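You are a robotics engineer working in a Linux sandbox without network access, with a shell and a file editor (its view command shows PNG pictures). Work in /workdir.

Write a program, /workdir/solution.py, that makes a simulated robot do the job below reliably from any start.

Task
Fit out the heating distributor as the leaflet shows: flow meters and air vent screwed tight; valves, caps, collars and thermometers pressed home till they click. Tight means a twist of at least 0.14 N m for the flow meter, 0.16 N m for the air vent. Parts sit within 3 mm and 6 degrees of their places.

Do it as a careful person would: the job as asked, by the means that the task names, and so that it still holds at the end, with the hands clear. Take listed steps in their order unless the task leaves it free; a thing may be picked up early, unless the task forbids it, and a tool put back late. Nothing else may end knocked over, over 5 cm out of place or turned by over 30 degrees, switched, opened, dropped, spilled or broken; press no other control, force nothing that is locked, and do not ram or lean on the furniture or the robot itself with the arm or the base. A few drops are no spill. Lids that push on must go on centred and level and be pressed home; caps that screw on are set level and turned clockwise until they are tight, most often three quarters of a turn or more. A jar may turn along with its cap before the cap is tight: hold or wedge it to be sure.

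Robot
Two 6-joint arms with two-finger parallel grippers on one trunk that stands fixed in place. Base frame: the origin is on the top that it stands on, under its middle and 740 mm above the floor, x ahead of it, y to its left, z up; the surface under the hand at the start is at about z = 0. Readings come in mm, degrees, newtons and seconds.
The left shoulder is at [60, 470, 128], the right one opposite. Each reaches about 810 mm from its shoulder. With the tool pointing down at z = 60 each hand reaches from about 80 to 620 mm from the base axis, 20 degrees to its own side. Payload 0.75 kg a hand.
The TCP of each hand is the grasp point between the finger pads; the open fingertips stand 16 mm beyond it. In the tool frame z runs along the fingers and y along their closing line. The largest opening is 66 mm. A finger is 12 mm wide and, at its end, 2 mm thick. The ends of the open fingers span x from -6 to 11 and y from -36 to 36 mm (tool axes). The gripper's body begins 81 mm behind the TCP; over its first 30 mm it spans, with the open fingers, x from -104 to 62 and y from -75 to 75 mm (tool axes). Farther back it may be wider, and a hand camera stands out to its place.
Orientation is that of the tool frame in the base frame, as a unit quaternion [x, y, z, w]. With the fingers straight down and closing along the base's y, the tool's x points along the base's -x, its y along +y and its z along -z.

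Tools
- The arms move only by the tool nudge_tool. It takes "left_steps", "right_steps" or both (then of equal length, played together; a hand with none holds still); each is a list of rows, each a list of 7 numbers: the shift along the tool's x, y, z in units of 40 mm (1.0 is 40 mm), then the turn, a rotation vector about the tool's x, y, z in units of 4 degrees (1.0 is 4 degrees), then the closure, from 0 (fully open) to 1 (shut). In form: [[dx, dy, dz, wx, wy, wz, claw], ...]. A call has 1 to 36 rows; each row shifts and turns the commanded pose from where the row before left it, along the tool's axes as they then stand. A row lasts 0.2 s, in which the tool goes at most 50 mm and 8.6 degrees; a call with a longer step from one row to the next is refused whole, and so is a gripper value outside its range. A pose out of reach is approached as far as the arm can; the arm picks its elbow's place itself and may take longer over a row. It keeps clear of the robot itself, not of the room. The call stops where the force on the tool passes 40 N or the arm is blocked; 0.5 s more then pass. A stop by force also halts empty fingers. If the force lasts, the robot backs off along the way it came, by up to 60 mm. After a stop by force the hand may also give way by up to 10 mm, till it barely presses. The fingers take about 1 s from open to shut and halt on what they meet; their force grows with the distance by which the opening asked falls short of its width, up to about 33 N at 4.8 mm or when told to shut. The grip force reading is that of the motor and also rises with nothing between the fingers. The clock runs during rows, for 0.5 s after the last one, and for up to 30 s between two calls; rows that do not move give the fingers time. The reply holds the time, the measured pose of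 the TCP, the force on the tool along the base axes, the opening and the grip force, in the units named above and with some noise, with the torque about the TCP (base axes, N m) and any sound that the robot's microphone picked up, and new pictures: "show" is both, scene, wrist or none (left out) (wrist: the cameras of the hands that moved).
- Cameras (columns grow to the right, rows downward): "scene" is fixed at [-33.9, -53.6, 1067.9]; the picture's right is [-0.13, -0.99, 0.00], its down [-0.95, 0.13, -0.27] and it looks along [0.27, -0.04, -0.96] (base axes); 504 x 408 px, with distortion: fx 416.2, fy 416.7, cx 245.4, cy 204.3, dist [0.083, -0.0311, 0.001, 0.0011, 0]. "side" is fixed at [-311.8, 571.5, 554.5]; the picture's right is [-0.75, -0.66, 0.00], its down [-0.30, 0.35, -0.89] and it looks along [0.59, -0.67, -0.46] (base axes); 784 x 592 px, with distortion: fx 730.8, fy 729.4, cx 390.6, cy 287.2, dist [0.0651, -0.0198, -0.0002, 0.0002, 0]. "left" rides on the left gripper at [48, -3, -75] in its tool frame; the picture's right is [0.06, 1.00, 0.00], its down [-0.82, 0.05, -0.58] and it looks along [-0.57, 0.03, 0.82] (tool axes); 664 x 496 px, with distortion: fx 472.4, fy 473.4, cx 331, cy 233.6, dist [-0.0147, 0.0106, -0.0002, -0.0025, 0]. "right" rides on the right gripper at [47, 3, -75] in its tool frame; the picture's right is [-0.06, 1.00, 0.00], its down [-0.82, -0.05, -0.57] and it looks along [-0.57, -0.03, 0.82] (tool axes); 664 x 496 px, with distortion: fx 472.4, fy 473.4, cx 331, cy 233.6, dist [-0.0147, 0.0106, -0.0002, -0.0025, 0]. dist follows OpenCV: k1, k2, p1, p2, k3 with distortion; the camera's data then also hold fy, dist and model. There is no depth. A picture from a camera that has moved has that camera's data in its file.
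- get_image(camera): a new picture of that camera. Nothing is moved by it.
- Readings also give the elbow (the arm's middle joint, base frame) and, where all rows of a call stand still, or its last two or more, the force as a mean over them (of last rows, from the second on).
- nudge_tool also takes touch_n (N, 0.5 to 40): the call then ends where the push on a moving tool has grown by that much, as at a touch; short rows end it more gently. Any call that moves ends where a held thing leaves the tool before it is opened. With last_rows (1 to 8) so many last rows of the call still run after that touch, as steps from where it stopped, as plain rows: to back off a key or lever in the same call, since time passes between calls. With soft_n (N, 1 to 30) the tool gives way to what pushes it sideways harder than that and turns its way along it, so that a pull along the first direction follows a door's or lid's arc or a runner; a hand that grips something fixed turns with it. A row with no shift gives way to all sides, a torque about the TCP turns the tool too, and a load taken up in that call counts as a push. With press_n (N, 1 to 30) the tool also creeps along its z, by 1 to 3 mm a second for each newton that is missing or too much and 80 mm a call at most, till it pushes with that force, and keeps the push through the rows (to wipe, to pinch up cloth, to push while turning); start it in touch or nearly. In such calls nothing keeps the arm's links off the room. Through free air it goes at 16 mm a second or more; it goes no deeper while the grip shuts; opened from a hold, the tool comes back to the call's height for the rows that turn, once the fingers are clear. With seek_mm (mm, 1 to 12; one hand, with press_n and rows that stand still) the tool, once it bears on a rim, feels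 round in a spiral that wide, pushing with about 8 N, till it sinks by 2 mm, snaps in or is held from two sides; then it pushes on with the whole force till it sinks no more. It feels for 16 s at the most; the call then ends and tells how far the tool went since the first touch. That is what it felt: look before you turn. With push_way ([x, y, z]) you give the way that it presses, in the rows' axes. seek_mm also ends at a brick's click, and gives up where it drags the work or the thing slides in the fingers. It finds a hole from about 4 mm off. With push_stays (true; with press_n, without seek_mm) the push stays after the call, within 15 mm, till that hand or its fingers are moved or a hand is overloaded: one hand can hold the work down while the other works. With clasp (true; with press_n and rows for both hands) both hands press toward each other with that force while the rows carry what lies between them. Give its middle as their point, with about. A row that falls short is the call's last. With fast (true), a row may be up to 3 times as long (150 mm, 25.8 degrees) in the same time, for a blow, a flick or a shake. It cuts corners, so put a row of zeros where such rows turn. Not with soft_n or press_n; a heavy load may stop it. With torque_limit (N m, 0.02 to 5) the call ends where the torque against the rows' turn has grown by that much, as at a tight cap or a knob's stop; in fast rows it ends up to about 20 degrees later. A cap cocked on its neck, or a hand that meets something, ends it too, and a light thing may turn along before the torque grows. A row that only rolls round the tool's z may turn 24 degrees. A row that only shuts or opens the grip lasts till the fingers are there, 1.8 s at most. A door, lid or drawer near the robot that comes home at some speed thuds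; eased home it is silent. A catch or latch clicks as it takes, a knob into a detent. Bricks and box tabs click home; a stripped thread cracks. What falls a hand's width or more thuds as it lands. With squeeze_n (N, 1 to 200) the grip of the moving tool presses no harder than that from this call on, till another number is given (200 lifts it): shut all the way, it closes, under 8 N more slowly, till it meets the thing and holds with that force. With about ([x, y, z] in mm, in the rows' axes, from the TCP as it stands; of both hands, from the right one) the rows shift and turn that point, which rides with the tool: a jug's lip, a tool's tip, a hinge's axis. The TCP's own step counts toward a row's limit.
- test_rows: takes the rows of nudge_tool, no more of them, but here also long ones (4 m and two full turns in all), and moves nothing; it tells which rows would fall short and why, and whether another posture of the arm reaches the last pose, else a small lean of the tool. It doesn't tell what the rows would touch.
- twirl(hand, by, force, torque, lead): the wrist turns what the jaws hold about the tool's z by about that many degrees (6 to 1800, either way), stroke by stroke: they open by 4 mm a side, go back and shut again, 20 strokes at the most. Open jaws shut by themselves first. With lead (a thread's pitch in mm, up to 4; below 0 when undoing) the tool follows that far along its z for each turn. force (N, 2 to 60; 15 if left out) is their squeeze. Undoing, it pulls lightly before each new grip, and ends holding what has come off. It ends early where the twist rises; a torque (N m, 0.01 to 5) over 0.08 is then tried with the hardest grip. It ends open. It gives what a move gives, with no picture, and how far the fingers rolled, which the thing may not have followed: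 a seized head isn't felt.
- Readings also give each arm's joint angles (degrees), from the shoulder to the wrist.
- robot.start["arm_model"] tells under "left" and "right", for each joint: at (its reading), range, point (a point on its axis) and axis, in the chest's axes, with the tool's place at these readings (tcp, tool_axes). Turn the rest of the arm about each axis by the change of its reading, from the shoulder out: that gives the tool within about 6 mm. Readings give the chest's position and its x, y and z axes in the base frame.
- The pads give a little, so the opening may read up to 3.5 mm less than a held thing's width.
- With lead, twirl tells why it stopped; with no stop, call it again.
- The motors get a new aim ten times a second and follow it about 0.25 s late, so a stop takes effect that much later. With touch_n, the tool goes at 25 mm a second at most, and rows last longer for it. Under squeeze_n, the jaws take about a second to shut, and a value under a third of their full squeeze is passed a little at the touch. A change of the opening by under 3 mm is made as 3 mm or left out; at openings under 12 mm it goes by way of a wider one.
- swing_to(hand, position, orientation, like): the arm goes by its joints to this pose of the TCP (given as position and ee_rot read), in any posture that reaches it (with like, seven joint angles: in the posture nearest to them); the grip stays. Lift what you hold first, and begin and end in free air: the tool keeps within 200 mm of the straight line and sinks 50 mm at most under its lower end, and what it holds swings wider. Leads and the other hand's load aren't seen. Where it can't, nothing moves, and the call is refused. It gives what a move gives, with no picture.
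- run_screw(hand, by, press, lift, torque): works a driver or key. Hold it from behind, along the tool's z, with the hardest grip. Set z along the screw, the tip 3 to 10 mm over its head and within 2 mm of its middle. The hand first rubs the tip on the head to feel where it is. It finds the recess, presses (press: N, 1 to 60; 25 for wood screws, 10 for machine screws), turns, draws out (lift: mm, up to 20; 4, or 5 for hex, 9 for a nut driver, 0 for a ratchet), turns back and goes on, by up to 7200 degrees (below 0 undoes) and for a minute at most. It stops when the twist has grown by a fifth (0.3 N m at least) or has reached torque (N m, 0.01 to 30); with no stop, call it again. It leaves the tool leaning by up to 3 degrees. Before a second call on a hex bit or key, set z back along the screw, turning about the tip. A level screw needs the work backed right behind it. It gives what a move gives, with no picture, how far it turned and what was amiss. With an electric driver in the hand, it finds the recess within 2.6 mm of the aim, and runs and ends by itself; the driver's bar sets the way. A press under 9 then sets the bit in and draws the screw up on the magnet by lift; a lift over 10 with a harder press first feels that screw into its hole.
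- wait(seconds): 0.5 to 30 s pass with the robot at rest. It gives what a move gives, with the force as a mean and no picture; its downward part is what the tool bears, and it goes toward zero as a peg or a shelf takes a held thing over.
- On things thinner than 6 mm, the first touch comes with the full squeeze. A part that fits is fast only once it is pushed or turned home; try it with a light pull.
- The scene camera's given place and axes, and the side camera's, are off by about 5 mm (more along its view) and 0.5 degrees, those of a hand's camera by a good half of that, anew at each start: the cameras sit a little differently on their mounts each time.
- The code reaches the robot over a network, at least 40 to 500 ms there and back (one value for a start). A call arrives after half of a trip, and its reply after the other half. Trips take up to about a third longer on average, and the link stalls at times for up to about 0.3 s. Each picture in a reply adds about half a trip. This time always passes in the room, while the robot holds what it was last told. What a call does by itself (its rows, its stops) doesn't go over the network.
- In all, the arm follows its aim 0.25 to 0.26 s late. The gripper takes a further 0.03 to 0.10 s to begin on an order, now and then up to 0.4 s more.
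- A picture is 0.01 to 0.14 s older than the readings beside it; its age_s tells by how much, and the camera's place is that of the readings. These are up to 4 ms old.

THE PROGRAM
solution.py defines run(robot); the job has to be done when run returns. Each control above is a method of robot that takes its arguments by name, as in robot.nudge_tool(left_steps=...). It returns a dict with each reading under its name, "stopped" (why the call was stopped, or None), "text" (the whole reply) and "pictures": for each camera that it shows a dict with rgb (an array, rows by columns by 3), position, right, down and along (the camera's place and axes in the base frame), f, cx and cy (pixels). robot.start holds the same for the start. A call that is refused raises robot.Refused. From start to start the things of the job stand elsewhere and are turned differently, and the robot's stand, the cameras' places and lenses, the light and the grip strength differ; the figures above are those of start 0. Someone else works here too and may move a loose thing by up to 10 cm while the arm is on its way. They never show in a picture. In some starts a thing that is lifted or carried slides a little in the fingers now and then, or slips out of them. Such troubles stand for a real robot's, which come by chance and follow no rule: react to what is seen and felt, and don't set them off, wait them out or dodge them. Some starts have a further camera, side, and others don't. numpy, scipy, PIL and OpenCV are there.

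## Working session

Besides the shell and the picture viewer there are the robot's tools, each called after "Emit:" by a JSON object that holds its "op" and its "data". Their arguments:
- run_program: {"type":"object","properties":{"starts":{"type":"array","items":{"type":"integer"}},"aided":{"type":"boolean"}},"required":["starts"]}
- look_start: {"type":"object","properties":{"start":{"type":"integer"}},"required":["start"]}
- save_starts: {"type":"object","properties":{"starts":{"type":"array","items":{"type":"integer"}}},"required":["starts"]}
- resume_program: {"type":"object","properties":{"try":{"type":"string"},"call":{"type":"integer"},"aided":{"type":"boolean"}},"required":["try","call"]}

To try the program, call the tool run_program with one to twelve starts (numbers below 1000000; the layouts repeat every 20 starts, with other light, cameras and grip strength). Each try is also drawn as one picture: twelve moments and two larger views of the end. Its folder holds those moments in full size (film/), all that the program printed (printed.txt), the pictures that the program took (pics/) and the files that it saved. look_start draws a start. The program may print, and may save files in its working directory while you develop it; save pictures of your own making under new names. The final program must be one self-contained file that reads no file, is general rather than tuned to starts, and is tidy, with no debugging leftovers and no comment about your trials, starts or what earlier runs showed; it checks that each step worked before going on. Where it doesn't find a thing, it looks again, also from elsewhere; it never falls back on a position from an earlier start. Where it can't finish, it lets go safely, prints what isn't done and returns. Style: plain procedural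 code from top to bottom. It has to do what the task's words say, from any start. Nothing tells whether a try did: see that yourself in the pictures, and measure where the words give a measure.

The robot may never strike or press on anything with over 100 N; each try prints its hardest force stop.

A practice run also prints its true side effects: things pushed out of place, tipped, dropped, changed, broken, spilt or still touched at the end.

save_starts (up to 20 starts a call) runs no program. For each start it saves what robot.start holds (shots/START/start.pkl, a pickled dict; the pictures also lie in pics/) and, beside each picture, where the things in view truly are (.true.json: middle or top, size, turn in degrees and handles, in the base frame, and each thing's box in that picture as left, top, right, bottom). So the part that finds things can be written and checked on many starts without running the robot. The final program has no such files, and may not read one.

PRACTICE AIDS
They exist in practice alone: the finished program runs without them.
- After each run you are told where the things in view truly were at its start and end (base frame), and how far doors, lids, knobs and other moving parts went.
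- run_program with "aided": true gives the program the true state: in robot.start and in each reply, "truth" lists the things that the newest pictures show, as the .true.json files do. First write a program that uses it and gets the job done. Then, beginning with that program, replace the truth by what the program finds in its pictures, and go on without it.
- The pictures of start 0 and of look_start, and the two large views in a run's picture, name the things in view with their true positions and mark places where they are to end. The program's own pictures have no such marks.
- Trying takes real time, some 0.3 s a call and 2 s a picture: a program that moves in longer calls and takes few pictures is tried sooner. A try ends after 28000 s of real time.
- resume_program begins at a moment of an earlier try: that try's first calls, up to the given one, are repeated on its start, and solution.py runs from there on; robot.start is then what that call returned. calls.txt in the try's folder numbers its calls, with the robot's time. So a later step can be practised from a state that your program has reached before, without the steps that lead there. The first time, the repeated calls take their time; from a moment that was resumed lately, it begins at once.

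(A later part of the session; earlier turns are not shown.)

```bash
cd /workdir; cat src/a_head.py src/b_geom.py src/c_shapes.py
```

```text
"""Fits out the heating distributor in the order of its leaflet.

The hand cameras find the distributor and calibrate both arms against it. Each part is then found,
picked, measured in the fingers, set into its seat, screwed or pressed home, and checked.
Lengths are in mm, forces in N, joint angles in radians and other angles in degrees.
"""
from itertools import product
from types import SimpleNamespace as Record

import cv2
import numpy as np
from scipy.optimize import least_squares
from scipy.spatial import ConvexHull
from scipy.spatial.transform import Rotation

UP = np.array([0.0, 0.0, 1.0])
RANDOM = np.random.default_rng(0)


class Setback(Exception):
    """A step did not go as planned."""


# ---------------------------------------------------------------- poses

def pose(position=(0, 0, 0), turn=(0, 0, 0)):
    """A 4 x 4 pose from a position and a rotation vector."""
    T = np.eye(4)
    T[:3, :3] = cv2.Rodrigues(np.radians(turn, dtype=float))[0]
    T[:3, 3] = position
    return T


def inverse(T):
    out = np.eye(4)
    out[:3, :3] = T[:3, :3].T
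    out[:3, 3] = -T[:3, :3].T @ T[:3, 3]
    return out


def apply(T, points):
    return np.asarray(points) @ T[:3, :3].T + T[:3, 3]


def raised(T, height):
    return pose((0, 0, height)) @ T


def along(T, distance):
    """The pose T shifted along its own z."""
    return T @ pose((0, 0, distance))


def difference(A, B):
    """The shift and the turn, in the outer frame's axes, that lead from pose A to pose B."""
    return np.r_[B[:3, 3] - A[:3, 3], Rotation.from_matrix(B[:3, :3] @ A[:3, :3].T).as_rotvec(degrees=True)]


def moved(T, by):
    """The pose T shifted by by[:3] and turned about its own origin by by[3:], in the outer frame's axes."""
    out = pose(turn=by[3:]) @ T
    out[:3, 3] = T[:3, 3] + by[:3]
    return out


def length(v):
    return np.linalg.norm(v, axis=-1)


def unit(v):
    return v / np.maximum(length(v), 1e-9)[..., None]


def angle_between(a, b):
    return np.degrees(np.arccos(np.clip(a @ b, -1, 1)))


def bearing(v):
    return np.degrees(np.arctan2(v[1], v[0]))


def leaning(position, yaw, tilt):
    """A pose whose z leans from the vertical by tilt toward the direction yaw."""
    return pose(position, (0, 0, yaw)) @ pose(turn=(0, tilt, 0))


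def hand_pose(position, yaw, tilt=0):
    """Fingers down and the camera looking toward yaw; a positive tilt lowers the camera's side."""
    return leaning(position, yaw, 180 - tilt)


def ramp(value, low, high):
    return np.clip((value - low) / (high - low), 0, 1)


# ---------------------------------------------------------------- shapes

PLAIN, BRASS, RED, BLUE, BLACK, WHITE = range(6)


def shape(name, solids, rings, lines=(), marks=()):
    """Solids are upright cylinders (x, y, bottom, top, radius, colour) and marks are flat ones that only
    give a colour. Rings (x, y, z, radius) and lines (two points each) are the edges seen in pictures."""
    solids = np.array(solids, float).reshape(-1, 6)
    return Record(name=name, solids=solids, rings=np.array(rings, float).reshape(-1, 4),
                  lines=np.array(lines, float).reshape(-1, 2, 3),
                  painted=np.vstack([solids, np.reshape(marks, (-1, 6))]))


def turned(name, solids, rings, marks=(), grip=(0, 0)):
    """A shape that is round about its z. It is given from its foot up, and its origin is its middle.
    The fingers take it between the two heights of grip."""
    half = solids[-1][1] / 2
    solids, marks = ([(0, 0, low - half, high - half, *rest) for low, high, *rest in rows] for rows in (solids, marks))
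    made = shape(name, solids, [(0, 0, z - half, radius) for z, radius in rings], marks=marks)
    made.half, made.width, made.grip = half, 2 * made.solids[:, 4].max(), np.subtract(grip, half)
    made.bare, made.nest = made, None
    return made


def thermometer(name, colour):
    return turned(name, [(0, 21.6, 3.7, PLAIN), (21.6, 31.6, 17.9, colour), (31.6, 33, 14, WHITE)],
                  [(0, 3.7), (21.6, 17.9), (31.6, 17.9), (33, 14)], grip=(21.6, 31.6))


def nest(height, radius, bore):
    return turned("nest", [(0, height, radius, BLACK)], [(0, radius), (height, radius), (height, bore)],
                  [(height, height + 0.1, bore, PLAIN)])


def joined(body, part, offset):
    """A shape with a part added to it."""
    shift = np.array([*offset, offset[2], 0, 0])
    marks = np.vstack([body.painted[len(body.solids):], part.painted[len(part.solids):] + shift])
    return shape(body.name, np.vstack([body.solids, part.solids + shift]),
                 np.vstack([body.rings, part.rings + (*offset, 0)]), body.lines, marks)


def nested(part, ring, lift):
    """A part as it stands in its nest, with its foot that far over the tray."""
    down = ring.half - part.half - lift
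    made = shape(part.name, np.vstack([ring.solids + (0, 0, down, down, 0, 0), part.solids]),
                 np.vstack([ring.rings[:2] + (0, 0, down, 0), part.rings]))
    made.half, made.bare, made.nest = part.half + lift, part, ring
    return made


FLOW_METER = turned("flow meter", [(0, 10, 7.85, BRASS), (10, 22, 13.4, BLACK), (22, 62, 7.5, PLAIN)],
                    [(0, 6.85), (1, 7.85), (10, 7.85), (10, 13.4), (22, 13.4), (22, 7.5), (33, 7.5), (39, 7.5),
                     (45, 7.5), (51, 7.5), (57, 7.5), (62, 7.2)], grip=(10, 22))
AIR_VENT = turned("air vent", [(0, 10, 5.7, BRASS), (10, 20, 9.5, BRASS), (20, 50, 14.9, BRASS), (50, 53, 13, BRASS),
                               (53, 61, 4.45, BLACK)],
                  [(0, 5.7), (20, 14.9), (50, 14.9), (53, 13), (53, 4.45), (61, 4.45)], grip=(27, 50))
COLLAR = turned("collar", [(0, 12, 16.9, RED)], [(0, 16.75), (0, 14), (12, 16.9), (12, 8.1)],
                [(12, 12.1, 8.1, PLAIN), (-0.1, 0, 8.1, PLAIN)], grip=(0.5, 12))
VALVE = turned("valve insert", [(0, 18, 8.85, BRASS), (18, 28, 11.45, BRASS), (28, 34, 1.95, PLAIN)],
               [(0, 7.7), (5.2, 8.85), (6.7, 8.85), (11.2, 8.85), (12.7, 8.85), (18, 11.45), (28, 11.45), (34, 1.95)],
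               grip=(18, 28))
CAP = turned("cap", [(0, 24.7, 16.2, BLUE), (24.7, 27, 14, BLUE)], [(0, 16.2), (0, 13.4), (24.7, 16), (27, 14)],
             grip=(5, 24.7))
RED_THERMOMETER = thermometer("red thermometer", RED)
BLUE_THERMOMETER = thermometer("blue thermometer", BLUE)
METER_NEST, VENT_NEST = nest(12, 12.7, 9.2), nest(12, 11, 7.5)
VALVE_NEST, STEM_NEST = nest(8, 13.7, 10.3), nest(22, 8.3, 5)

# The ways in which things rest on a tray: shape, tilt, height of the middle, the colour that gives them away,
# and how far the match has to exceed that of a more usual way.
RESTS = [(nested(FLOW_METER, METER_NEST, 2), 0, 33, BLACK, 0), (FLOW_METER, 99, 12, BRASS, 0), (FLOW_METER, 87, 15, BRASS, 0),
         (nested(AIR_VENT, VENT_NEST, 2), 0, 33, BRASS, 0), (AIR_VENT, 90, 15, BRASS, 0.05),
         (nested(VALVE, VALVE_NEST, 0), 0, 17.5, BRASS, 0), (VALVE, 81, 12, BRASS, 0), (VALVE, 0, 17, BRASS, 0.05),
         (VALVE, 150, 16, BRASS, 0.1), (METER_NEST, 0, 6, BLACK, 0), (VALVE_NEST, 0, 4, BLACK, 0),
         (COLLAR, 0, 6, RED, 0), (COLLAR, 90, 17, RED, 0.1), (COLLAR, 180, 6, RED, 0.08),
         (CAP, 0, 13.5, BLUE, 0), (CAP, 90, 16, BLUE, 0.05), (CAP, 180, 13.5, BLUE, 0.08)]
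for dial, tint in ((RED_THERMOMETER, RED), (BLUE_THERMOMETER, BLUE)):
    RESTS += [(nested(dial, STEM_NEST, 2), 0, 19, tint, 0), (dial, 56, 12, tint, 0.05), (dial, 90, 18, tint, 0.05),
              (dial, 180, 16.5, tint, 0.1)]

TRAY_FLOOR = 4
BAR_TOP = 73
MIDDLE = 85                 # height of the distributor's origin, which lies between its middle sockets
FLOW_BAR, RETURN_BAR = 40, -40
CIRCUITS, WELL_END, VENT_END = (56, 0, -56), 112, -112


def distributor():
    solids, rings, lines, marks = [], [], [], []
    sockets = [(FLOW_BAR, y, 8.5, [(84, 13.45)]) for y in CIRCUITS]
    sockets += [(RETURN_BAR, y, 9.35, [(85.2, 15.9), (90, 13)]) for y in CIRCUITS]
    sockets += [(x, WELL_END, 4.25, [(94, 8.95)]) for x in (FLOW_BAR, RETURN_BAR)]
    sockets += [(FLOW_BAR, VENT_END, 6.4, [(84, 10.9)])]
    for x, y, bore, steps in sockets:
        low = BAR_TOP - MIDDLE
        rings.append((x, y, low, steps[0][1]))
        for top, radius in steps:
            solids.append((x, y, low, top - MIDDLE, radius, BRASS))
            low = top - MIDDLE
            rings.append((x, y, low, radius))
        rings.append((x, y, low, bore))
        marks.append((x, y, low, low + 0.1, bore, PLAIN))
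    for x, colour in ((FLOW_BAR, RED), (RETURN_BAR, BLUE)):
        z = BAR_TOP - MIDDLE
        corners = [(x - 8.95, 73.5, z), (x + 8.95, 73.5, z), (x + 8.95, 99.5, z), (x - 8.95, 99.5, z)]
        lines += list(zip(corners, corners[1:] + corners[:1]))
        marks += [(x, y, z, z + 0.1, 8.7, colour) for y in (82.4, 90.6)]
    return shape("distributor", solids, rings, lines, marks)


DISTRIBUTOR = distributor()

# The hand in the tool frame. A finger is given by sections: z, x from and to, y from and to beyond half the gap.
FINGER = np.array([(17, -1.3, 10.2, 0, 2.2), (0, -8, 13, 1, 9.5), (-31, -20.5, 22, 4, 24.5),
                   (-48, -27, 32, 5, 29), (-72, -20, 23, 7, 28)])
FINGER_EDGES = np.array([[(10.2, 0, 17), (-1.3, 0, 17)], [(-1.3, 0, 17), (-18.4, 4.6, -30)],
                         [(9.9, 5.8, 9), (15.9, 17.9, -20)]])
PALM = np.array([[(-34, -76, -105), (32, 76, -72)], [(32, -14, -112), (62, 14, -67)],
                 [(-115, -24, -145), (-30, 24, -94)], [(-38, -38, -235), (38, 38, -105)]])
WIDEST = 66


def both_sides(points, gap):
    """Points on one finger, placed on both fingers at that opening."""
    points = points + (0, gap / 2, 0)
    return np.concatenate([points, points * (1, -1, 1)])


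def thing(kind, at):
    return Record(shape=kind, pose=at, seat=None)
```

```bash
cd /workdir; cat src/d_arm.py src/e_vision.py
```

```text
# ---------------------------------------------------------------- arms

AXES = np.degrees([(0, 0, 1), (0, 1, 0), (0, 1, 0), (0, 0, 1), (0, 1, 0), (0, 0, 1)])
FRICTION = np.radians([0.17, 0.05, 0.05, 0.1, 0.2, 0.1])     # lag of each joint behind its command
SOFTNESS = np.radians([0, 0.125, 0.08, 0.1, 0.1, 0])         # further lag for each N m of gravity
LOWEST = np.radians([-150, -80, 16, -140, 14, -165])
HIGHEST = np.radians([150, 75, 158, 140, 120, 165])


def make_arm(robot, side):
    model = robot.start["arm_model"][side]
    shoulder, elbow, wrist = np.array(model["point"])[[1, 3, 5]]
    links = [0, length(elbow - shoulder), length(wrist - elbow), 0, length(model["tcp"] - wrist), 0]
    arm = Record(side=side, shoulder=shoulder + robot.start["chest position"], links=links,
                 errors=np.zeros(19), sense=np.zeros(6), claw=0.0, held=None)
    read(arm, robot.start)
    arm.aim = arm.q + lead(arm, arm.q)
    picture = robot.start["pictures"][side]
    lens = pose(picture["position"])
    lens[:3, :3] = Rotation.from_matrix(np.transpose([picture[k] for k in ("right", "down", "along")])).as_matrix()
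    arm.drawn_mount = inverse(frames(arm, arm.q)[-1]) @ lens
    return arm


def frames(arm, q):
    """The pose at each joint, from the waist out; the last one is the tool's."""
    T, out = pose(arm.shoulder), []
    for angle, axis, link in zip(q, AXES, arm.links):
        T = T @ pose(turn=axis * angle)
        out.append(T)
        T = T.copy()
        T[:3, 3] += link * T[:3, 2]
    return out


def joints(arm, T):
    """The joint angles that give the tool this pose; a pose out of reach gives a straight elbow."""
    _, upper, fore, _, hand, _ = arm.links
    wrist = T[:3, 3] - hand * T[:3, 2] - arm.shoulder
    span = length(wrist)
    waist = np.arctan2(wrist[1], wrist[0])
    bend = np.arccos(np.clip((span ** 2 - upper ** 2 - fore ** 2) / (2 * upper * fore), -1, 1))
    lean = np.arccos(wrist[2] / span) - np.arctan2(fore * np.sin(bend), upper + fore * np.cos(bend))
    R = leaning((0, 0, 0), np.degrees(waist), np.degrees(lean + bend))[:3, :3].T @ T[:3, :3]
    return np.array([waist, lean, bend, np.arctan2(R[1, 2], R[0, 2]), np.arccos(np.clip(R[2, 2], -1, 1)),
                     np.arctan2(R[2, 1], -R[2, 0])])


def within_limits(q):
    return bool(np.all((q > LOWEST) & (q < HIGHEST)))


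def gravity(arm, q):
    """The torque of the arm's weight on each joint (N m)."""
    links = np.array(frames(arm, q))
    axes = links[np.arange(6), :3, AXES.argmax(1)]
    masses = ((1.0, links[4, :3, 3]), (0.9, along(links[5], -90)[:3, 3]))
    return sum(-9.81e-3 * mass * np.cross(axes, place - links[:, :3, 3])[:, 2] for mass, place in masses)


def lead(arm, q):
    """How far the command has to lie ahead of joints that last moved in the sense arm.sense."""
    load = SOFTNESS * gravity(arm, q)
    return arm.sense * (FRICTION + np.abs(load)) - load


def misreading(arm, q):
    """True joint angles less those that are read: a fixed part, and a part that grows with the load."""
    return np.radians(arm.errors[:6] + np.r_[0, arm.errors[6:10], 0] * gravity(arm, q))


def tool(arm, q=None):
    """Where the tool truly is at these joint readings."""
    q = arm.q if q is None else q
    return pose(arm.errors[10:13]) @ frames(arm, q + misreading(arm, q))[-1]


def mount(arm):
    """The hand camera's pose in the tool frame."""
    return moved(arm.drawn_mount, arm.errors[13:19])


def readings_for(arm, T):
    """The joint readings at which the tool truly has this pose."""
    q = joints(arm, pose(-arm.errors[10:13]) @ T)
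    return q - misreading(arm, q - misreading(arm, q))


def read(arm, reply):
    T = pose(reply[arm.side + "_position"])
    T[:3, :3] = Rotation.from_quat(reply[arm.side + "_ee_rot"]).as_matrix()
    arm.q, arm.gap = joints(arm, T), reply[arm.side + "_finger_gap"]
    arm.force = np.array(reply.get(arm.side + "_mean force", reply[arm.side + "_contact_force"]))


def send(robot, arm, steps, **options):
    """Play steps (shift and turn along the tool's axes) with the present closure."""
    rows = [[*map(float, np.divide(step, (40, 40, 40, 4, 4, 4))), arm.claw] for step in steps]
    reply = robot.nudge_tool(**{arm.side + "_steps": rows}, **options)
    read(arm, reply)
    if reply["stopped"]:
        arm.sense = np.zeros(6)
        arm.aim = arm.q + lead(arm, arm.q)
    return reply


def steer(robot, arm, aims, show="none", **options):
    """Command these joint angles one after the other, each in as few rows as it takes."""
    poses = [frames(arm, arm.aim)[-1]]
    for before, aim in zip([arm.aim, *aims], aims):
        step = difference(poses[-1], frames(arm, aim)[-1])
        rows = int(max(length(step[:3]) / 46, length(step[3:]) / 8)) + 1
        poses += [frames(arm, q)[-1] for q in np.linspace(before, aim, rows + 1)[1:]]
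    steps = [difference(np.eye(4), inverse(A) @ B) for A, B in zip(poses, poses[1:])]
    arm.aim = aims[-1]
    for first in range(0, len(steps), 36):
        reply = send(robot, arm, steps[first:first + 36], show=show if first + 36 >= len(steps) else "none", **options)
        if reply["stopped"]:
            break
    return reply


def follow(robot, arm, path, free=True, **options):
    """Lead the joints through these readings. After a move in free air the lag is known anew."""
    aims, before = [], arm.q
    for q in path:
        moving = np.abs(q - before) > np.radians(0.06)
        arm.sense, before = np.where(moving, np.sign(q - before), arm.sense), np.where(moving, q, before)
        aims.append(q + lead(arm, q))
    reply = steer(robot, arm, aims, **options)
    if free and not reply["stopped"]:
        arm.aim = arm.q + lead(arm, arm.q)
    return reply


def relax(robot, arm):
    """Take the strain out of the joints where they stand."""
    arm.sense = np.zeros(6)
    steer(robot, arm, list(np.linspace(arm.aim, arm.q + lead(arm, arm.q), 3)[1:]))


def joint_line(arm, start, end, pace=26):
    """Evenly turning joints, eased at both ends, with the tool going at most pace mm a row."""
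    poses = [frames(arm, q)[-1] for q in np.linspace(start, end, 7)]
    steps = np.array([difference(A, B) for A, B in zip(poses, poses[1:])])
    rows = 6 * max(length(steps[:, :3]).max() / pace, length(steps[:, 3:]).max() / 6.5)
    count = int(np.ceil(rows)) + 2
    speeds = np.minimum(1, (np.minimum(np.arange(count), np.arange(count)[::-1]) + 1) / 3)
    return list(start + (np.cumsum(speeds) / speeds.sum())[:, None] * (end - start))


def straight_line(arm, start, end, pace):
    """The joint readings that take the tool straight from one pose to another."""
    step = difference(start, end)
    count = max(1, int(np.ceil(max(length(step[:3]) / pace, length(step[3:]) / 4))))
    return [readings_for(arm, moved(start, step * (k + 1) / count)) for k in range(count)]


def unhindered(reply):
    if reply["stopped"]:
        raise Setback("the arm was stopped: " + reply["stopped"])
    return reply


def glide(robot, arm, goal, pace=8, **options):
    return unhindered(follow(robot, arm, straight_line(arm, tool(arm), goal, pace), **options))


def run_up(arm, goal, onward):
    """Readings that end just short of a pose, with each joint's friction taken up for the move that follows."""
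    q = readings_for(arm, goal)
    sense = np.where(readings_for(arm, onward) >= q, 1, -1)
    return [q - sense * share * np.radians([0.5, 0.4, 0.5, 0.8, 0.8, 0.8]) for share in (1, 0.7, 0.4, 0.4, 0.4)]


def open_to(arm, gap):
    """Set the opening that the fingers take in the next move."""
    arm.claw = float(np.clip(1 - gap / WIDEST, 0, 1))


def set_gap(robot, arm, gap, **options):
    open_to(arm, gap)
    return send(robot, arm, np.zeros((1, 6)), **options)


# ---------------------------------------------------------------- pictures

FAINT_EDGE = 0.1


def look(robot, arm):
    return view_in(arm, send(robot, arm, np.zeros((1, 6)), show="wrist"))


def view_in(arm, reply):
    """The picture of the hand's camera in a reply, with the posture at which it was taken."""
    return make_view(arm, reply["pictures"][arm.side])


def make_view(arm, picture):
    K = np.array([[picture["f"], 0, picture["cx"]], [0, picture.get("fy", picture["f"]), picture["cy"]], [0, 0, 1]])
    lens = np.array(picture.get("dist", np.zeros(5)), float)
    rgb = blurred(cv2.undistort(np.ascontiguousarray(picture["rgb"]), K, lens).astype(np.float32), 0.7) + 14
    opponents = np.float32([(0.33, 0.33, 0.33), (0.65, 0.65, -1.3), (1.3, -1.3, 0)])
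    dx, dy = (cv2.Sobel(rgb, cv2.CV_32F, *order, scale=0.25) / blurred(rgb, 5) @ opponents.T for order in ((1, 0), (0, 1)))
    doubled = np.dstack([(dx * dx - dy * dy).sum(2), (2 * dx * dy).sum(2)])      # each edge's direction, as twice its angle
    light = np.log(rgb).mean(2)
    return Record(arm=arm, q=arm.q, gap=arm.gap, K=K, light=light, dx=dx, dy=dy, colours=colour_maps(rgb, light),
                  grain=doubled / (length(doubled)[..., None] + FAINT_EDGE ** 2))


def blurred(image, sigma):
    return cv2.GaussianBlur(image, (0, 0), sigma)


def colour_maps(rgb, light):
    """For each colour, how surely each pixel has it."""
    r, g, b = np.moveaxis(np.log(rgb), 2, 0)
    usual = np.percentile(light, 70)
    colours = np.zeros((6,) + light.shape, np.float32)
    colours[BRASS] = ramp(2 * g - r - b, 0.22, 0.42) * ramp(r - b, 0.3, 0.5)
    colours[RED] = ramp(r - g, 0.5, 0.8)
    colours[BLUE] = ramp(b - r, 0.5, 0.75)
    grey = 1 - colours.max(0)
    colours[BLACK] = grey * ramp(usual - light, 0.4, 0.6)
    colours[WHITE] = grey * ramp(light - usual, 0.05, 0.25) * ramp(np.abs(r - b), 0.4, 0.25)
    return colours


def camera(view):
    return tool(view.arm, view.q) @ mount(view.arm)


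def project(view, eye, points):
    local = (points - eye[:3, 3]) @ eye[:3, :3]
    return local[..., :2] / np.maximum(local[..., 2:], 1) * view.K[[0, 1], [0, 1]] + view.K[:2, 2]


def sample(image, pixels):
    """The image at these pixels, and zero beyond its border."""
    flat = pixels.reshape(-1, 2).astype(np.float32)
    padded = np.vstack([flat, np.zeros((512 - len(flat) % 512, 2), np.float32)]).reshape(-1, 512, 2)
    values = cv2.remap(image, padded, None, cv2.INTER_LINEAR)
    return values.reshape(-1, *image.shape[2:])[:len(flat)].reshape(pixels.shape[:-1] + image.shape[2:])


def entries(solids, source, targets, inset=0.0):
    """At what share of the way from the source to each target each solid is entered (inf if it is missed)."""
    way = (targets - source)[:, None] + 1e-9
    offset = source[:2] - solids[:, :2]
    a, b = (way[..., :2] ** 2).sum(-1), (offset * way[..., :2]).sum(-1)
    root = np.sqrt(np.maximum(b * b - a * ((offset ** 2).sum(-1) - (solids[:, 4] - inset) ** 2), 0))
    ends = (solids[:, 2] + inset - source[2]) / way[..., 2], (solids[:, 3] - inset - source[2]) / way[..., 2]
    enter = np.maximum((-b - root) / a, np.minimum(*ends))
    return np.where((np.minimum((-b + root) / a, np.maximum(*ends)) > enter) & (enter > 0), enter, np.inf)


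def finger_faces():
    corners = [(x, y, z) for z, x0, x1, y0, y1 in FINGER[:4] for x in (x0, x1) for y in (y0, y1)]
    return ConvexHull(corners).equations


FINGER_FACES = finger_faces()


def in_sight(view, eye, points, things):
    """Which points lie in the picture and behind neither a finger nor one of the things."""
    pixels = project(view, eye, points)
    seen = np.all((pixels > 6) & (pixels < np.subtract(view.light.shape[::-1], 7)), axis=1)
    for other in things:
        inward = inverse(other.pose)
        shares = entries(other.shape.solids, apply(inward, eye[:3, 3]), apply(inward, points), 0.3)
        seen &= shares.min(1, initial=np.inf) > 1
    to_tool = mount(view.arm) @ inverse(eye)
    for flip in ((1, 1, 1), (1, -1, 1)):
        source, targets = (apply(to_tool, p) * flip - (0, view.gap / 2, 0) for p in (eye[:3, 3], points))
        outside = FINGER_FACES[:, :3] @ source + FINGER_FACES[:, 3] - 0.8
        rate = (targets - source) @ FINGER_FACES[:, :3].T + 1e-9
        crossing = -outside / rate
        seen &= np.where(rate < 0, crossing, 0).max(1) > np.minimum(np.where(rate > 0, crossing, 1).min(1), 1)
    return seen


def outline(item, eye):
    """Points on a thing's edges and on its contour as seen from the eye, and the edges' directions there."""
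    source = apply(inverse(item.pose), eye[:3, 3])
    points, ways, lines = [], [], list(item.shape.lines)
    for x, y, z, radius in item.shape.rings:
        angles = np.linspace(0, 2 * np.pi, int(8 + 2.5 * radius), endpoint=False)
        points.append(np.c_[x + radius * np.cos(angles), y + radius * np.sin(angles), np.full_like(angles, z)])
        ways.append(np.c_[-np.sin(angles), np.cos(angles), 0 * angles])
    for x, y, low, high, radius, _ in item.shape.solids:
        away = source[:2] - (x, y)
        if length(away) > radius and high - low > 3:
            for angle in np.arctan2(away[1], away[0]) + np.arccos(radius / length(away)) * np.array([1, -1]):
                lines.append([(x + radius * np.cos(angle), y + radius * np.sin(angle), z) for z in (low, high)])
    for start, end in np.array(lines).reshape(-1, 2, 3):
        points.append(np.linspace(start, end, int(length(end - start) / 2) + 3)[1:-1])
        ways.append(np.tile(unit(end - start), (len(points[-1]), 1)))
    return apply(item.pose, np.vstack(points)), np.vstack(ways) @ item.pose[:3, :3].T


def visible_edges(view, eye, things, others):
    """The visible edge points of the things, and the edges' normals in the picture."""
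    points, ways = map(np.vstack, zip(*(outline(item, eye) for item in things)))
    seen = in_sight(view, eye, points, things + others)
    return points[seen], normals(view, eye, points[seen], ways[seen])


def normals(view, eye, points, ways):
    return unit(project(view, eye, points + 0.1 * ways) - project(view, eye, points))[:, ::-1] * (1, -1)


def patches(view, eye, item, others):
    """Points that show each of a thing's colours, and points just beside it that should not, with weights."""
    inward, painted = inverse(item.pose), item.shape.painted
    source = apply(inward, eye[:3, 3])
    sizes = painted[:, 4] * (2 * painted[:, 4] + painted[:, 3] - painted[:, 2])
    chosen = painted[RANDOM.choice(len(painted), 500, p=sizes / sizes.sum())]
    angles, radii = RANDOM.uniform(0, 2 * np.pi, 500), (chosen[:, 4] + 6) * np.sqrt(RANDOM.random(500))
    targets = np.c_[chosen[:, 0] + radii * np.cos(angles), chosen[:, 1] + radii * np.sin(angles),
                    RANDOM.uniform(chosen[:, 2] - 6, chosen[:, 3] + 6)]
    shares = entries(painted, source, targets)
    hit = np.isfinite(shares.min(1))
    points = apply(item.pose, source + np.where(hit, shares.min(1), 1)[:, None] * (targets - source))
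    shown = np.where(hit, painted[shares.argmin(1), 5], PLAIN).astype(int)
    seen = in_sight(view, eye, points, others)
    weights = np.zeros((500, 6), np.float32)
    for colour in set(shown[seen]) - {PLAIN}:
        inside, beside = seen & (shown == colour), seen & ~hit
        share = np.sqrt(inside.sum())
        weights[inside, colour] = share / inside.sum()
        weights[beside, colour] = -0.7 * share / max(beside.sum(), 1)
    used = weights.any(1)
    return points[used], weights[used] / max(weights[weights > 0].sum(), 1e-6)


def displaced(points, centre, changes):
    """The points under each of many changes of pose about a centre."""
    turns = Rotation.from_rotvec(changes[:, 3:], degrees=True).as_matrix()
    return (points - centre) @ turns.transpose(0, 2, 1) + (centre + changes[:, None, :3])


def colour_match(view, eye, points, weights):
    pixels = project(view, eye, points)
    return sum(sample(view.colours[colour], pixels) @ weights[:, colour]
               for colour in np.flatnonzero(weights.any(0))) + np.zeros(points.shape[:-2])


def hunt(views, item, others, spread, rounds=7):
    """Move a thing to where colours and edges fit best nearby. The spread is a 6 x 6 root of its covariance."""
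    scope = spread
    for blur in np.geomspace(4, 1.5, rounds):
        changes = np.vstack([np.zeros(6), RANDOM.normal(size=(300, 6)) @ scope.T])
        scores = np.zeros(len(changes))
        for view in views:
            eye, centre = camera(view), item.pose[:3, 3]
            points, weights = patches(view, eye, item, others)
            scores += colour_match(view, eye, displaced(points, centre, changes), weights)
            points, across = (part[::2] for part in visible_edges(view, eye, [item], others))
            doubled = np.c_[across[:, 0] ** 2 - across[:, 1] ** 2, 2 * across[:, 0] * across[:, 1]]
            found = sample(blurred(view.grain, blur), project(view, eye, displaced(points, centre, changes)))
            scores += blur / 2 * (found * doubled).sum((1, 2)) / (len(points) + 10)
        best = changes[np.argsort(-scores)[:20]]
        item.pose = moved(item.pose, best[:10].mean(0))
        scope = np.linalg.cholesky(0.7 * np.cov(best.T) + 0.25 * scope @ scope.T + 1e-6 * np.eye(6))


def nearest_edges(view, pixels, across, reach):
    """How far along each normal the nearest plain edge lies, and how much that is worth."""
    steps = np.arange(-int(2.5 * reach) - 2, int(2.5 * reach) + 3)
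    beside = np.array([-1.5, 0, 1.5])[:, None, None, None] * (across[:, ::-1] * (1, -1))[:, None]
    lines = pixels[:, None] + steps[:, None] * across[:, None] + beside
    slope = length(sample(view.dx, lines).mean(0) * across[:, None, :1] + sample(view.dy, lines).mean(0) * across[:, None, 1:])
    before, here, after = slope[:, :-2], slope[:, 1:-1], slope[:, 2:]
    worth = (here >= before) * (here > after) * here ** 2 / (here ** 2 + FAINT_EDGE ** 2) * (0.7 + 0.3 * here / (here + 0.3))
    best = np.arange(len(pixels)), (worth * np.exp(-steps[1:-1] ** 2 / (2 * reach ** 2))).argmax(1)
    peak = np.clip(0.5 * (before - after)[best] / np.minimum((before - 2 * here + after)[best], -1e-6), -1, 1)
    offsets = steps[1:-1][best[1]] + peak
    return offsets, worth[best] / (1 + (offsets / (0.6 * reach)) ** 2)


def snap(views, edges, start, spread, reach=3.0):
    """Refine a pose on the edges that edges(view, eye, pose) gives. The answer holds the pose, how well
    the edges fit (0 to 1), how many were in sight, and what the pictures tell about the pose."""
    at, prior = start, np.linalg.inv(spread @ spread.T)
    eyes = [camera(view) for view in views]
    for width in np.geomspace(reach, 1.5, 8):
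        information, pull, worths = np.zeros((6, 6)), np.zeros(6), []
        for view, eye in zip(views, eyes):
            points, across = edges(view, eye, at)
            pixels = project(view, eye, points)
            offsets, worth = nearest_edges(view, pixels, across, width)
            rates = ((project(view, eye, displaced(points, at[:3, 3], np.eye(6) * 0.01)) - pixels) * across).sum(2) * 100
            information += (rates * worth) @ rates.T / 4
            pull += (rates * worth) @ offsets / 4
            worths += list(worth)
        at = moved(at, np.linalg.solve(information + prior, pull - prior @ difference(start, at)))
    return Record(pose=at, quality=np.sum(worths) / (len(worths) + 3), count=len(worths), information=information)


def fit(views, things, others, spread, reach=3.0):
    """Refine the pose of the first of some things that move as one."""
    places = [(item.shape, inverse(things[0].pose) @ item.pose) for item in things]

    def edges(view, eye, at):
        return visible_edges(view, eye, [thing(kind, at @ place) for kind, place in places], others)

    return snap(views, edges, things[0].pose, spread, reach)


def spread_of(shift, turn, axes=np.eye(4)):
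    """Standard deviations along and about the axes of a pose, as a root of their covariance."""
    return np.kron(np.eye(2), axes[:3, :3]) * np.r_[np.broadcast_to(shift, 3), np.broadcast_to(turn, 3)]
```

```bash
cd /workdir; cat src/f_room.py src/g_calib.py src/h_survey.py
```

```text
# ---------------------------------------------------------------- keeping clear

# Boxes (low and high corner) that the hands stay out of: round the robot's trunk, behind the trays, and the bars.
ROOM = np.array([[(-200, -70, 0), (70, 70, 900)], [(475, -900, 0), (900, 900, 420)]])
BARS = np.array([[(-60, -156, -90), (60, 156, BAR_TOP - MIDDLE)], [(-80, -100, -90), (80, 100, 6 - MIDDLE)]])
WALL_CORNER = np.array([(435, -900, 0), (900, -445, 900)])       # its y is reckoned from the distributor
ARM_BASE = shape("arm base", [(0, 0, -128, 90, 115, PLAIN)], [])


def finger_points():
    heights = np.r_[17, 14, 10:-73:-6]
    x0, x1, y0, y1 = (np.interp(-heights, -FINGER[:, 0], column) for column in FINGER.T[1:])
    return np.vstack([np.c_[x0 + share * (x1 - x0), y, heights] for share in np.linspace(0, 1, 4) for y in (y0, y1)])


def palm_points():
    points = []
    for low, high in PALM:
        grid = np.array(list(product(*(np.linspace(a, b, int((b - a) / 13) + 2) for a, b in zip(low, high)))))
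        points.append(grid[np.any((grid == low) | (grid == high), axis=1)])
    return np.vstack(points)


FINGER_POINTS, PALM_POINTS = finger_points(), palm_points()


def rim_points(item):
    angles = np.linspace(0, 2 * np.pi, 10, endpoint=False)
    return apply(item.pose, [(x + radius * np.cos(a), y + radius * np.sin(a), z)
                             for x, y, low, high, radius, _ in item.shape.solids for z in (low, high) for a in angles])


def outside_by(excess):
    return length(np.maximum(excess, 0)) + np.minimum(excess.max(-1), 0)


def box_distance(boxes, points):
    return outside_by(np.maximum(boxes[:, 0] - points[:, None], points[:, None] - boxes[:, 1])).min(1)


def thing_distance(item, points):
    local, solids = apply(inverse(item.pose), points)[:, None], item.shape.solids
    sideways = length(local[..., :2] - solids[:, :2]) - solids[:, 4]
    lengthways = np.maximum(solids[:, 2] - local[..., 2], local[..., 2] - solids[:, 3])
    return outside_by(np.stack([sideways, lengthways], -1)).min(1)


def distance_to_room(world, points, spared=(), floor=TRAY_FLOOR):
    """How far each point is from the nearest obstacle; small things count only nearby."""
    wall = WALL_CORNER + (0, world.distributor.pose[1, 3], 0)
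    gaps = np.minimum(points[:, 2] - floor, box_distance(np.vstack([ROOM, [wall]]), points))
    for arm in world.arms:
        gaps = np.minimum(gaps, thing_distance(thing(ARM_BASE, pose(arm.shoulder)), points))
    low = np.flatnonzero(points[:, 2] < 125)
    if len(low):
        bars = box_distance(BARS, apply(inverse(world.distributor.pose), points[low]))
        gaps[low] = np.minimum(gaps[low], np.minimum(bars, thing_distance(world.distributor, points[low])))
    for item in world.things:
        near = np.flatnonzero(length(points - item.pose[:3, 3]) < item.shape.half + 45)
        if len(near) and not any(item is other for other in spared):
            gaps[near] = np.minimum(gaps[near], thing_distance(item, points[near]))
    return gaps


def clearance(world, hand, gap, held=None, spared=(), floor=TRAY_FLOOR):
    """The room to spare round the hand and what it holds. Points far from the fingertips need more of it."""
    points = np.vstack([both_sides(FINGER_POINTS, gap), PALM_POINTS] + ([rim_points(held)] if held else []))
    return (distance_to_room(world, apply(hand, points), spared, floor) - 0.04 * np.maximum(-points[:, 2], 0)).min()


def route(world, arm, start, end):
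    """A free way by the joints, with the arm lifted and drawn in as much as it needs, or None."""
    def room(q):
        return clearance(world, tool(arm, q), arm.gap, arm.held)

    def is_open(first, last, needed):
        return all(room(q) >= needed for q in joint_line(arm, first, last, 14)[1:-1])

    def detours(q):
        needed = min(room(q) - 2, 12)
        lifts = [q + np.radians([0, -back, bend, 0, 0, 0]) for back, bend in ((7, 0), (15, 0), (28, 8), (45, 25), (60, 45))]
        return [(q, needed)] + [(lift, 12) for lift in lifts if lift[1] > LOWEST[1] and lift[2] < HIGHEST[2]]

    ups, downs = detours(start), detours(end)
    for i, k in sorted(product(range(len(ups)), range(len(downs))), key=sum):
        legs = [(start, ups[i][0], ups[0][1])] * (i > 0) + [(ups[i][0], downs[k][0], min(ups[i][1], downs[k][1]))]
        legs += [(downs[k][0], end, downs[0][1])] * (k > 0)
        if all(is_open(*leg) for leg in legs):
            return [q for first, last, _ in legs for q in joint_line(arm, first, last)]
    return None


def travel(robot, world, arm, ending, **options):
    """Go by a free way to the first of some joint readings, and on through the others."""
    path = route(world, arm, arm.q, ending[0])
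    if path is None:
        raise Setback("no free way")
    return unhindered(follow(robot, arm, path + ending[1:], **options))


def arrive(robot, world, arm, goal, onward):
    """Travel to a pose, ready to go on toward another, and take a picture there."""
    return view_in(arm, travel(robot, world, arm, run_up(arm, goal, onward), show="wrist"))


def strain(arm, hand):
    """How awkward a pose is for the arm: near its full reach, its wrist nearly straight, or far wound up."""
    q = joints(arm, hand)
    if not within_limits(q):
        return np.inf
    _, _, bend, roll, pitch, twist = np.degrees(q)
    return 6 * ramp(-bend, -55, -15) ** 2 + 3 * ramp(-pitch, -35, -14) ** 2 + (roll / 150) ** 2 + (twist / 170) ** 4


def looking_at(point, distance, yaw, tilt):
    """The hand's pose from which a point shows just beyond the open fingertips."""
    return hand_pose(point, yaw, tilt) @ pose(-np.array((48, 0, -75)) - distance * np.array((-0.47, 0, 0.88)))


def view_from(robot, world, arm, point, distance, turn=0, tilt=0, margin=15):
    """Look at a point, as nearly as is safe with this tilt and this turn from the arm's own direction."""
    outward = bearing(point - arm.shoulder)
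    offers = [(looking_at(point, distance + back, outward + turn + more_turn, tilt + more_tilt),
               (more_turn / 40) ** 2 + (more_tilt / 15) ** 2 + back / 20)
              for back, more_turn, more_tilt in product((0, 30, 70), range(-160, 181, 20), range(-30, 31, 10))]
    for cost, hand in sorted(((cost + strain(arm, hand), hand) for hand, cost in offers), key=lambda offer: offer[0]):
        if np.isfinite(cost) and clearance(world, hand, arm.gap, arm.held) > margin:
            path = route(world, arm, arm.q, readings_for(arm, hand))
            if path is not None:
                return view_in(arm, unhindered(follow(robot, arm, path + path[-1:] * 2, show="wrist")))
    raise Setback("no place to look from")


def park(robot, world, arm):
    travel(robot, world, arm, [readings_for(arm, hand_pose(arm.shoulder + (230, 0, 110), 0))])


# ---------------------------------------------------------------- calibration

# What is to be expected of an arm's errors: joints, their give under load, the arm's base, the camera's mount.
USUAL_ERRORS = np.r_[[3] * 6, 0.1, 0.2, 0.4, 0.4, [1.5] * 3, [3] * 3, [0.3] * 3]


def sight_fingers(view):
    """Where the open fingers are before the camera. They are darker than what lies behind them."""
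    model = thing(shape("fingers", [], [], both_sides(FINGER_EDGES, view.gap)), tool(view.arm, view.q))
    eye, light = camera(view), blurred(view.light, 2.5)
    points, ways = outline(model, eye)
    across = normals(view, eye, points, ways)
    middles = apply(model.pose, both_sides(np.array([(3, 8, -8)]), view.gap))
    inward = project(view, eye, np.repeat(middles, len(points) // 2, axis=0)) - project(view, eye, points)
    across *= 3 * np.sign((across * inward).sum(1))[:, None]
    shifts = np.mgrid[-8:8.1:0.8, -6:6.1:0.8, -10:10.1:1.25].reshape(3, -1).T @ model.pose[:3, :3].T
    pixels = project(view, eye, points + shifts[:, None])
    contrast = np.tanh(3 * (sample(light, pixels - across) - sample(light, pixels + across))).mean(1)

    def edges(view, eye, at):
        points, ways = outline(thing(model.shape, at), eye)
        return points, normals(view, eye, points, ways)

    return snap([view], edges, pose(shifts[contrast.argmax()]) @ model.pose, spread_of(3, 0.2), 4)


def search_distributor(view):
    """The best fit of the distributor anywhere before the robot."""
    eye, fits = camera(view), []
    model = thing(DISTRIBUTOR, pose((300, 0, MIDDLE)))
    changes = np.array([(x, y, z, 0, 0, yaw) for x, y, z, yaw in
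                        product(range(-90, 91, 5), range(-130, 131, 5), (-16, 0, 16), range(-12, 13, 4))], float)
    points, weights = patches(Record(**{**vars(view), "gap": 1e3}), eye, model, [])
    hazy = Record(K=view.K, colours=[blurred(layer, 4) for layer in view.colours])
    scores = np.concatenate([colour_match(hazy, eye, displaced(points, model.pose[:3, 3], batch), weights)
                             for batch in np.array_split(changes, 20)])
    for _ in range(4):
        best = changes[scores.argmax()]
        scores[length(changes[:, :2] - best[:2]) < 25] = -np.inf
        fits.append(sight_distributor(view, moved(model.pose, best), spread_of((4, 4, 10), 3)))
    return max(fits, key=lambda found: found.quality)


def sight_distributor(view, guess, spread):
    model = thing(DISTRIBUTOR, guess)
    hunt([view], model, [], spread, 9)
    return fit([view], [model], [], spread_of(20, 10), 4)


def keep_sighting(world, view, found, of_fingers=False):
    """Keep a pose as the camera saw it, with the weights that it deserves."""
    slack = np.diag([0.1] * 3 + [0.3] * 3 if of_fingers else [0.35] * 3 + [0.1] * 3) ** 2
    covariance = np.linalg.inv(found.information + 1e-6 * np.eye(6)) + slack
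    world.sightings.append(Record(arm=view.arm, q=view.q, seen=inverse(camera(view)) @ found.pose, of_fingers=of_fingers,
                                  weights=np.linalg.inv(np.linalg.cholesky(covariance))))


def calibrate(world):
    """Find the arms' errors and the distributor's place that agree best with all sightings."""
    def adopt(values):
        world.arms[0].errors, world.arms[1].errors, (x, y, z, yaw) = np.split(values, (19, 38))
        world.distributor.pose = pose((x, y, z), (0, 0, yaw))

    def misfit(values):
        adopt(values)
        rows = [values[:38] / np.tile(USUAL_ERRORS, 2), (values[38:] - (300, 0, MIDDLE, 0)) / (50, 80, 0.5, 8)]
        for sighting in world.sightings:
            hand = tool(sighting.arm, sighting.q)
            expected = hand if sighting.of_fingers else world.distributor.pose
            rows.append(sighting.weights @ difference(expected, hand @ mount(sighting.arm) @ sighting.seen))
        return np.concatenate(rows)

    at = world.distributor.pose
    start = np.r_[world.arms[0].errors, world.arms[1].errors, at[:3, 3], bearing(at[:3, 0])]
    answer = least_squares(misfit, start, loss="soft_l1", f_scale=2.5, x_scale="jac", ftol=1e-4)
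    adopt(answer.x)
    return answer


# ---------------------------------------------------------------- finding the parts

NUDGES = np.array([(x, y, 0, 0, 0, 0) for x, y in product(range(-12, 13, 3), repeat=2)], float)


def point_below(view, eye, pixel, height):
    ray = eye[:3, :3] @ np.linalg.solve(view.K, [*pixel, 1])
    return eye[:3, 3] + ray * (height - eye[2, 3]) / min(ray[2], -1e-6)


def paint(mask, view, eye, points, value, border=0):
    """Fill the outline of some points in a mask."""
    if ((points - eye[:3, 3]) @ eye[:3, 2]).min() > 5:
        hull = cv2.convexHull(project(view, eye, points).round().astype(np.int32))
        cv2.fillConvexPoly(mask, hull, value)
        cv2.polylines(mask, [hull], True, value, 2 * border + 1)


def rule_out(mask, view, eye, item):
    border = int(2.5 * view.K[0, 0] / length(item.pose[:3, 3] - eye[:3, 3])) + 1
    for rim in np.split(rim_points(item), len(item.shape.solids)):
        paint(mask, view, eye, rim, 0, border)


def open_ground(world, view, eye):
    """A mask of the pixels that show the table or a tray."""
    mask = np.zeros(view.light.shape, np.uint8)
    for x, y in product(range(100, 440, 70), range(-630, 630, 70)):
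        paint(mask, view, eye, np.array(list(product((x, x + 70), (y, y + 70), (20,)))), 1)
    for side in (-1, 1):
        for y in np.arange(-156, 156, 39):
            corners = product((side * 20, side * 60), (y, y + 39), (-MIDDLE, 10))
            paint(mask, view, eye, apply(world.distributor.pose, list(corners)), 0, 2)
    for finger in np.split(both_sides(FINGER_POINTS[FINGER_POINTS[:, 2] > -40], view.gap), 2):
        paint(mask, view, eye, apply(tool(view.arm, view.q), finger), 0, 4)
    return mask


def best_nudge(view, eye, item, others, nudges):
    """How well a thing's colours show, at best, when it is shifted a little; and the pose for that."""
    points, weights = patches(view, eye, item, others)
    scores = colour_match(view, eye, displaced(points, item.pose[:3, 3], nudges), weights)
    return scores.max(), moved(item.pose, nudges[scores.argmax()])


def share_in_sight(view, eye, item, others):
    return in_sight(view, eye, rim_points(item), others).mean()


def neighbours(world, item):
    return [other for other in world.things if other is not item and length(other.pose[:3, 3] - item.pose[:3, 3]) < 90]


def resting_spread(item, sideways):
    """How far a resting thing may be from where it is thought to be."""
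    upright = abs(item.pose[2, 2]) > 0.99
    return spread_of((sideways, sideways, 0.7 if upright else 1.2), 0.5 if upright else (3, 3, 8))


def identify(world, view, eye, pixel, colour):
    """The thing that best explains a spot of colour, or None."""
    guesses = []
    for kind, tilt, height, _, rarity in (rest for rest in RESTS if rest[3] == colour):
        tinted = kind.solids[kind.solids[:, 5] == colour]
        anchor = (0, 0, np.average(tinted[:, 2:4].mean(1), weights=(tinted[:, 3] - tinted[:, 2]) * tinted[:, 4]))
        tries = []
        for yaw in range(0, 360, 20) if tilt % 180 else (0,):
            at = leaning((0, 0, TRAY_FLOOR + height), yaw, tilt)
            at[:2, 3] = (point_below(view, eye, pixel, apply(at, anchor)[2]) - apply(at, anchor))[:2]
            tries.append(best_nudge(view, eye, thing(kind, at), [], NUDGES))
        tries.sort(key=lambda each: -each[0])
        other_way = [each for each in tries if each[1][:3, 2] @ tries[0][1][:3, 2] < 0.5]
        guesses += [(score - rarity, rarity, thing(kind, at)) for score, at in tries[:1] + other_way[:1]]
    guesses.sort(key=lambda guess: -guess[0])
    found = []
    for score, rarity, item in guesses[:5]:
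        if score > max(0.35, guesses[0][0] - 0.25):
            others = neighbours(world, item)
            spread = resting_spread(item, 2)
            hunt([view], item, others, spread, 5)
            result = fit([view], [item], others, spread)
            item.pose, item.quality = result.pose, result.quality
            item.colour = best_nudge(view, eye, item, others, NUDGES / 12)[0]
            if item.quality > 0.3 and item.colour > 0.45 and share_in_sight(view, eye, item, others) > 0.6:
                found.append((item.quality + 0.6 * item.colour - rarity, item))
    return max(found, key=lambda each: each[0])[1] if found else None


def survey(world, view):
    """Bring the list of loose things up to date with what a picture shows."""
    eye = camera(view)
    for item in [item for item in world.things if not item.seat and item.shape.name != "nest"]:
        others = neighbours(world, item)
        if share_in_sight(view, eye, item, others) > 0.7 and best_nudge(view, eye, item, others, NUDGES / 4)[0] < 0.35:
            forget(world, item)
    mask = open_ground(world, view, eye)
    for item in world.things:
        rule_out(mask, view, eye, item)
    scale = view.K[0, 0] / max(eye[2, 3] - 20, 100)
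    for colour in (RED, BLUE, BRASS, BLACK):
        spots = blurred(view.colours[colour] * mask, 3 * scale) * mask
        while spots.max() > 0.45:
            pixel = cv2.minMaxLoc(spots)[3]
            item = identify(world, view, eye, pixel, colour)
            cv2.circle(spots, pixel, int(14 * scale), 0, -1)
            if item:
                for other in neighbours(world, item):
                    if not other.seat and thing_distance(other, item.pose[None, :3, 3])[0] < 0:
                        forget(world, other)
                world.things.append(item)
                rule_out(mask, view, eye, item)
                spots *= mask


def forget(world, item):
    """Take a thing off the list; its nest stays."""
    world.things = [other for other in world.things if other is not item]
    if item.shape.nest:
        world.things.append(thing(item.shape.nest, pose((*item.pose[:2, 3], TRAY_FLOOR + item.shape.nest.half))))
```

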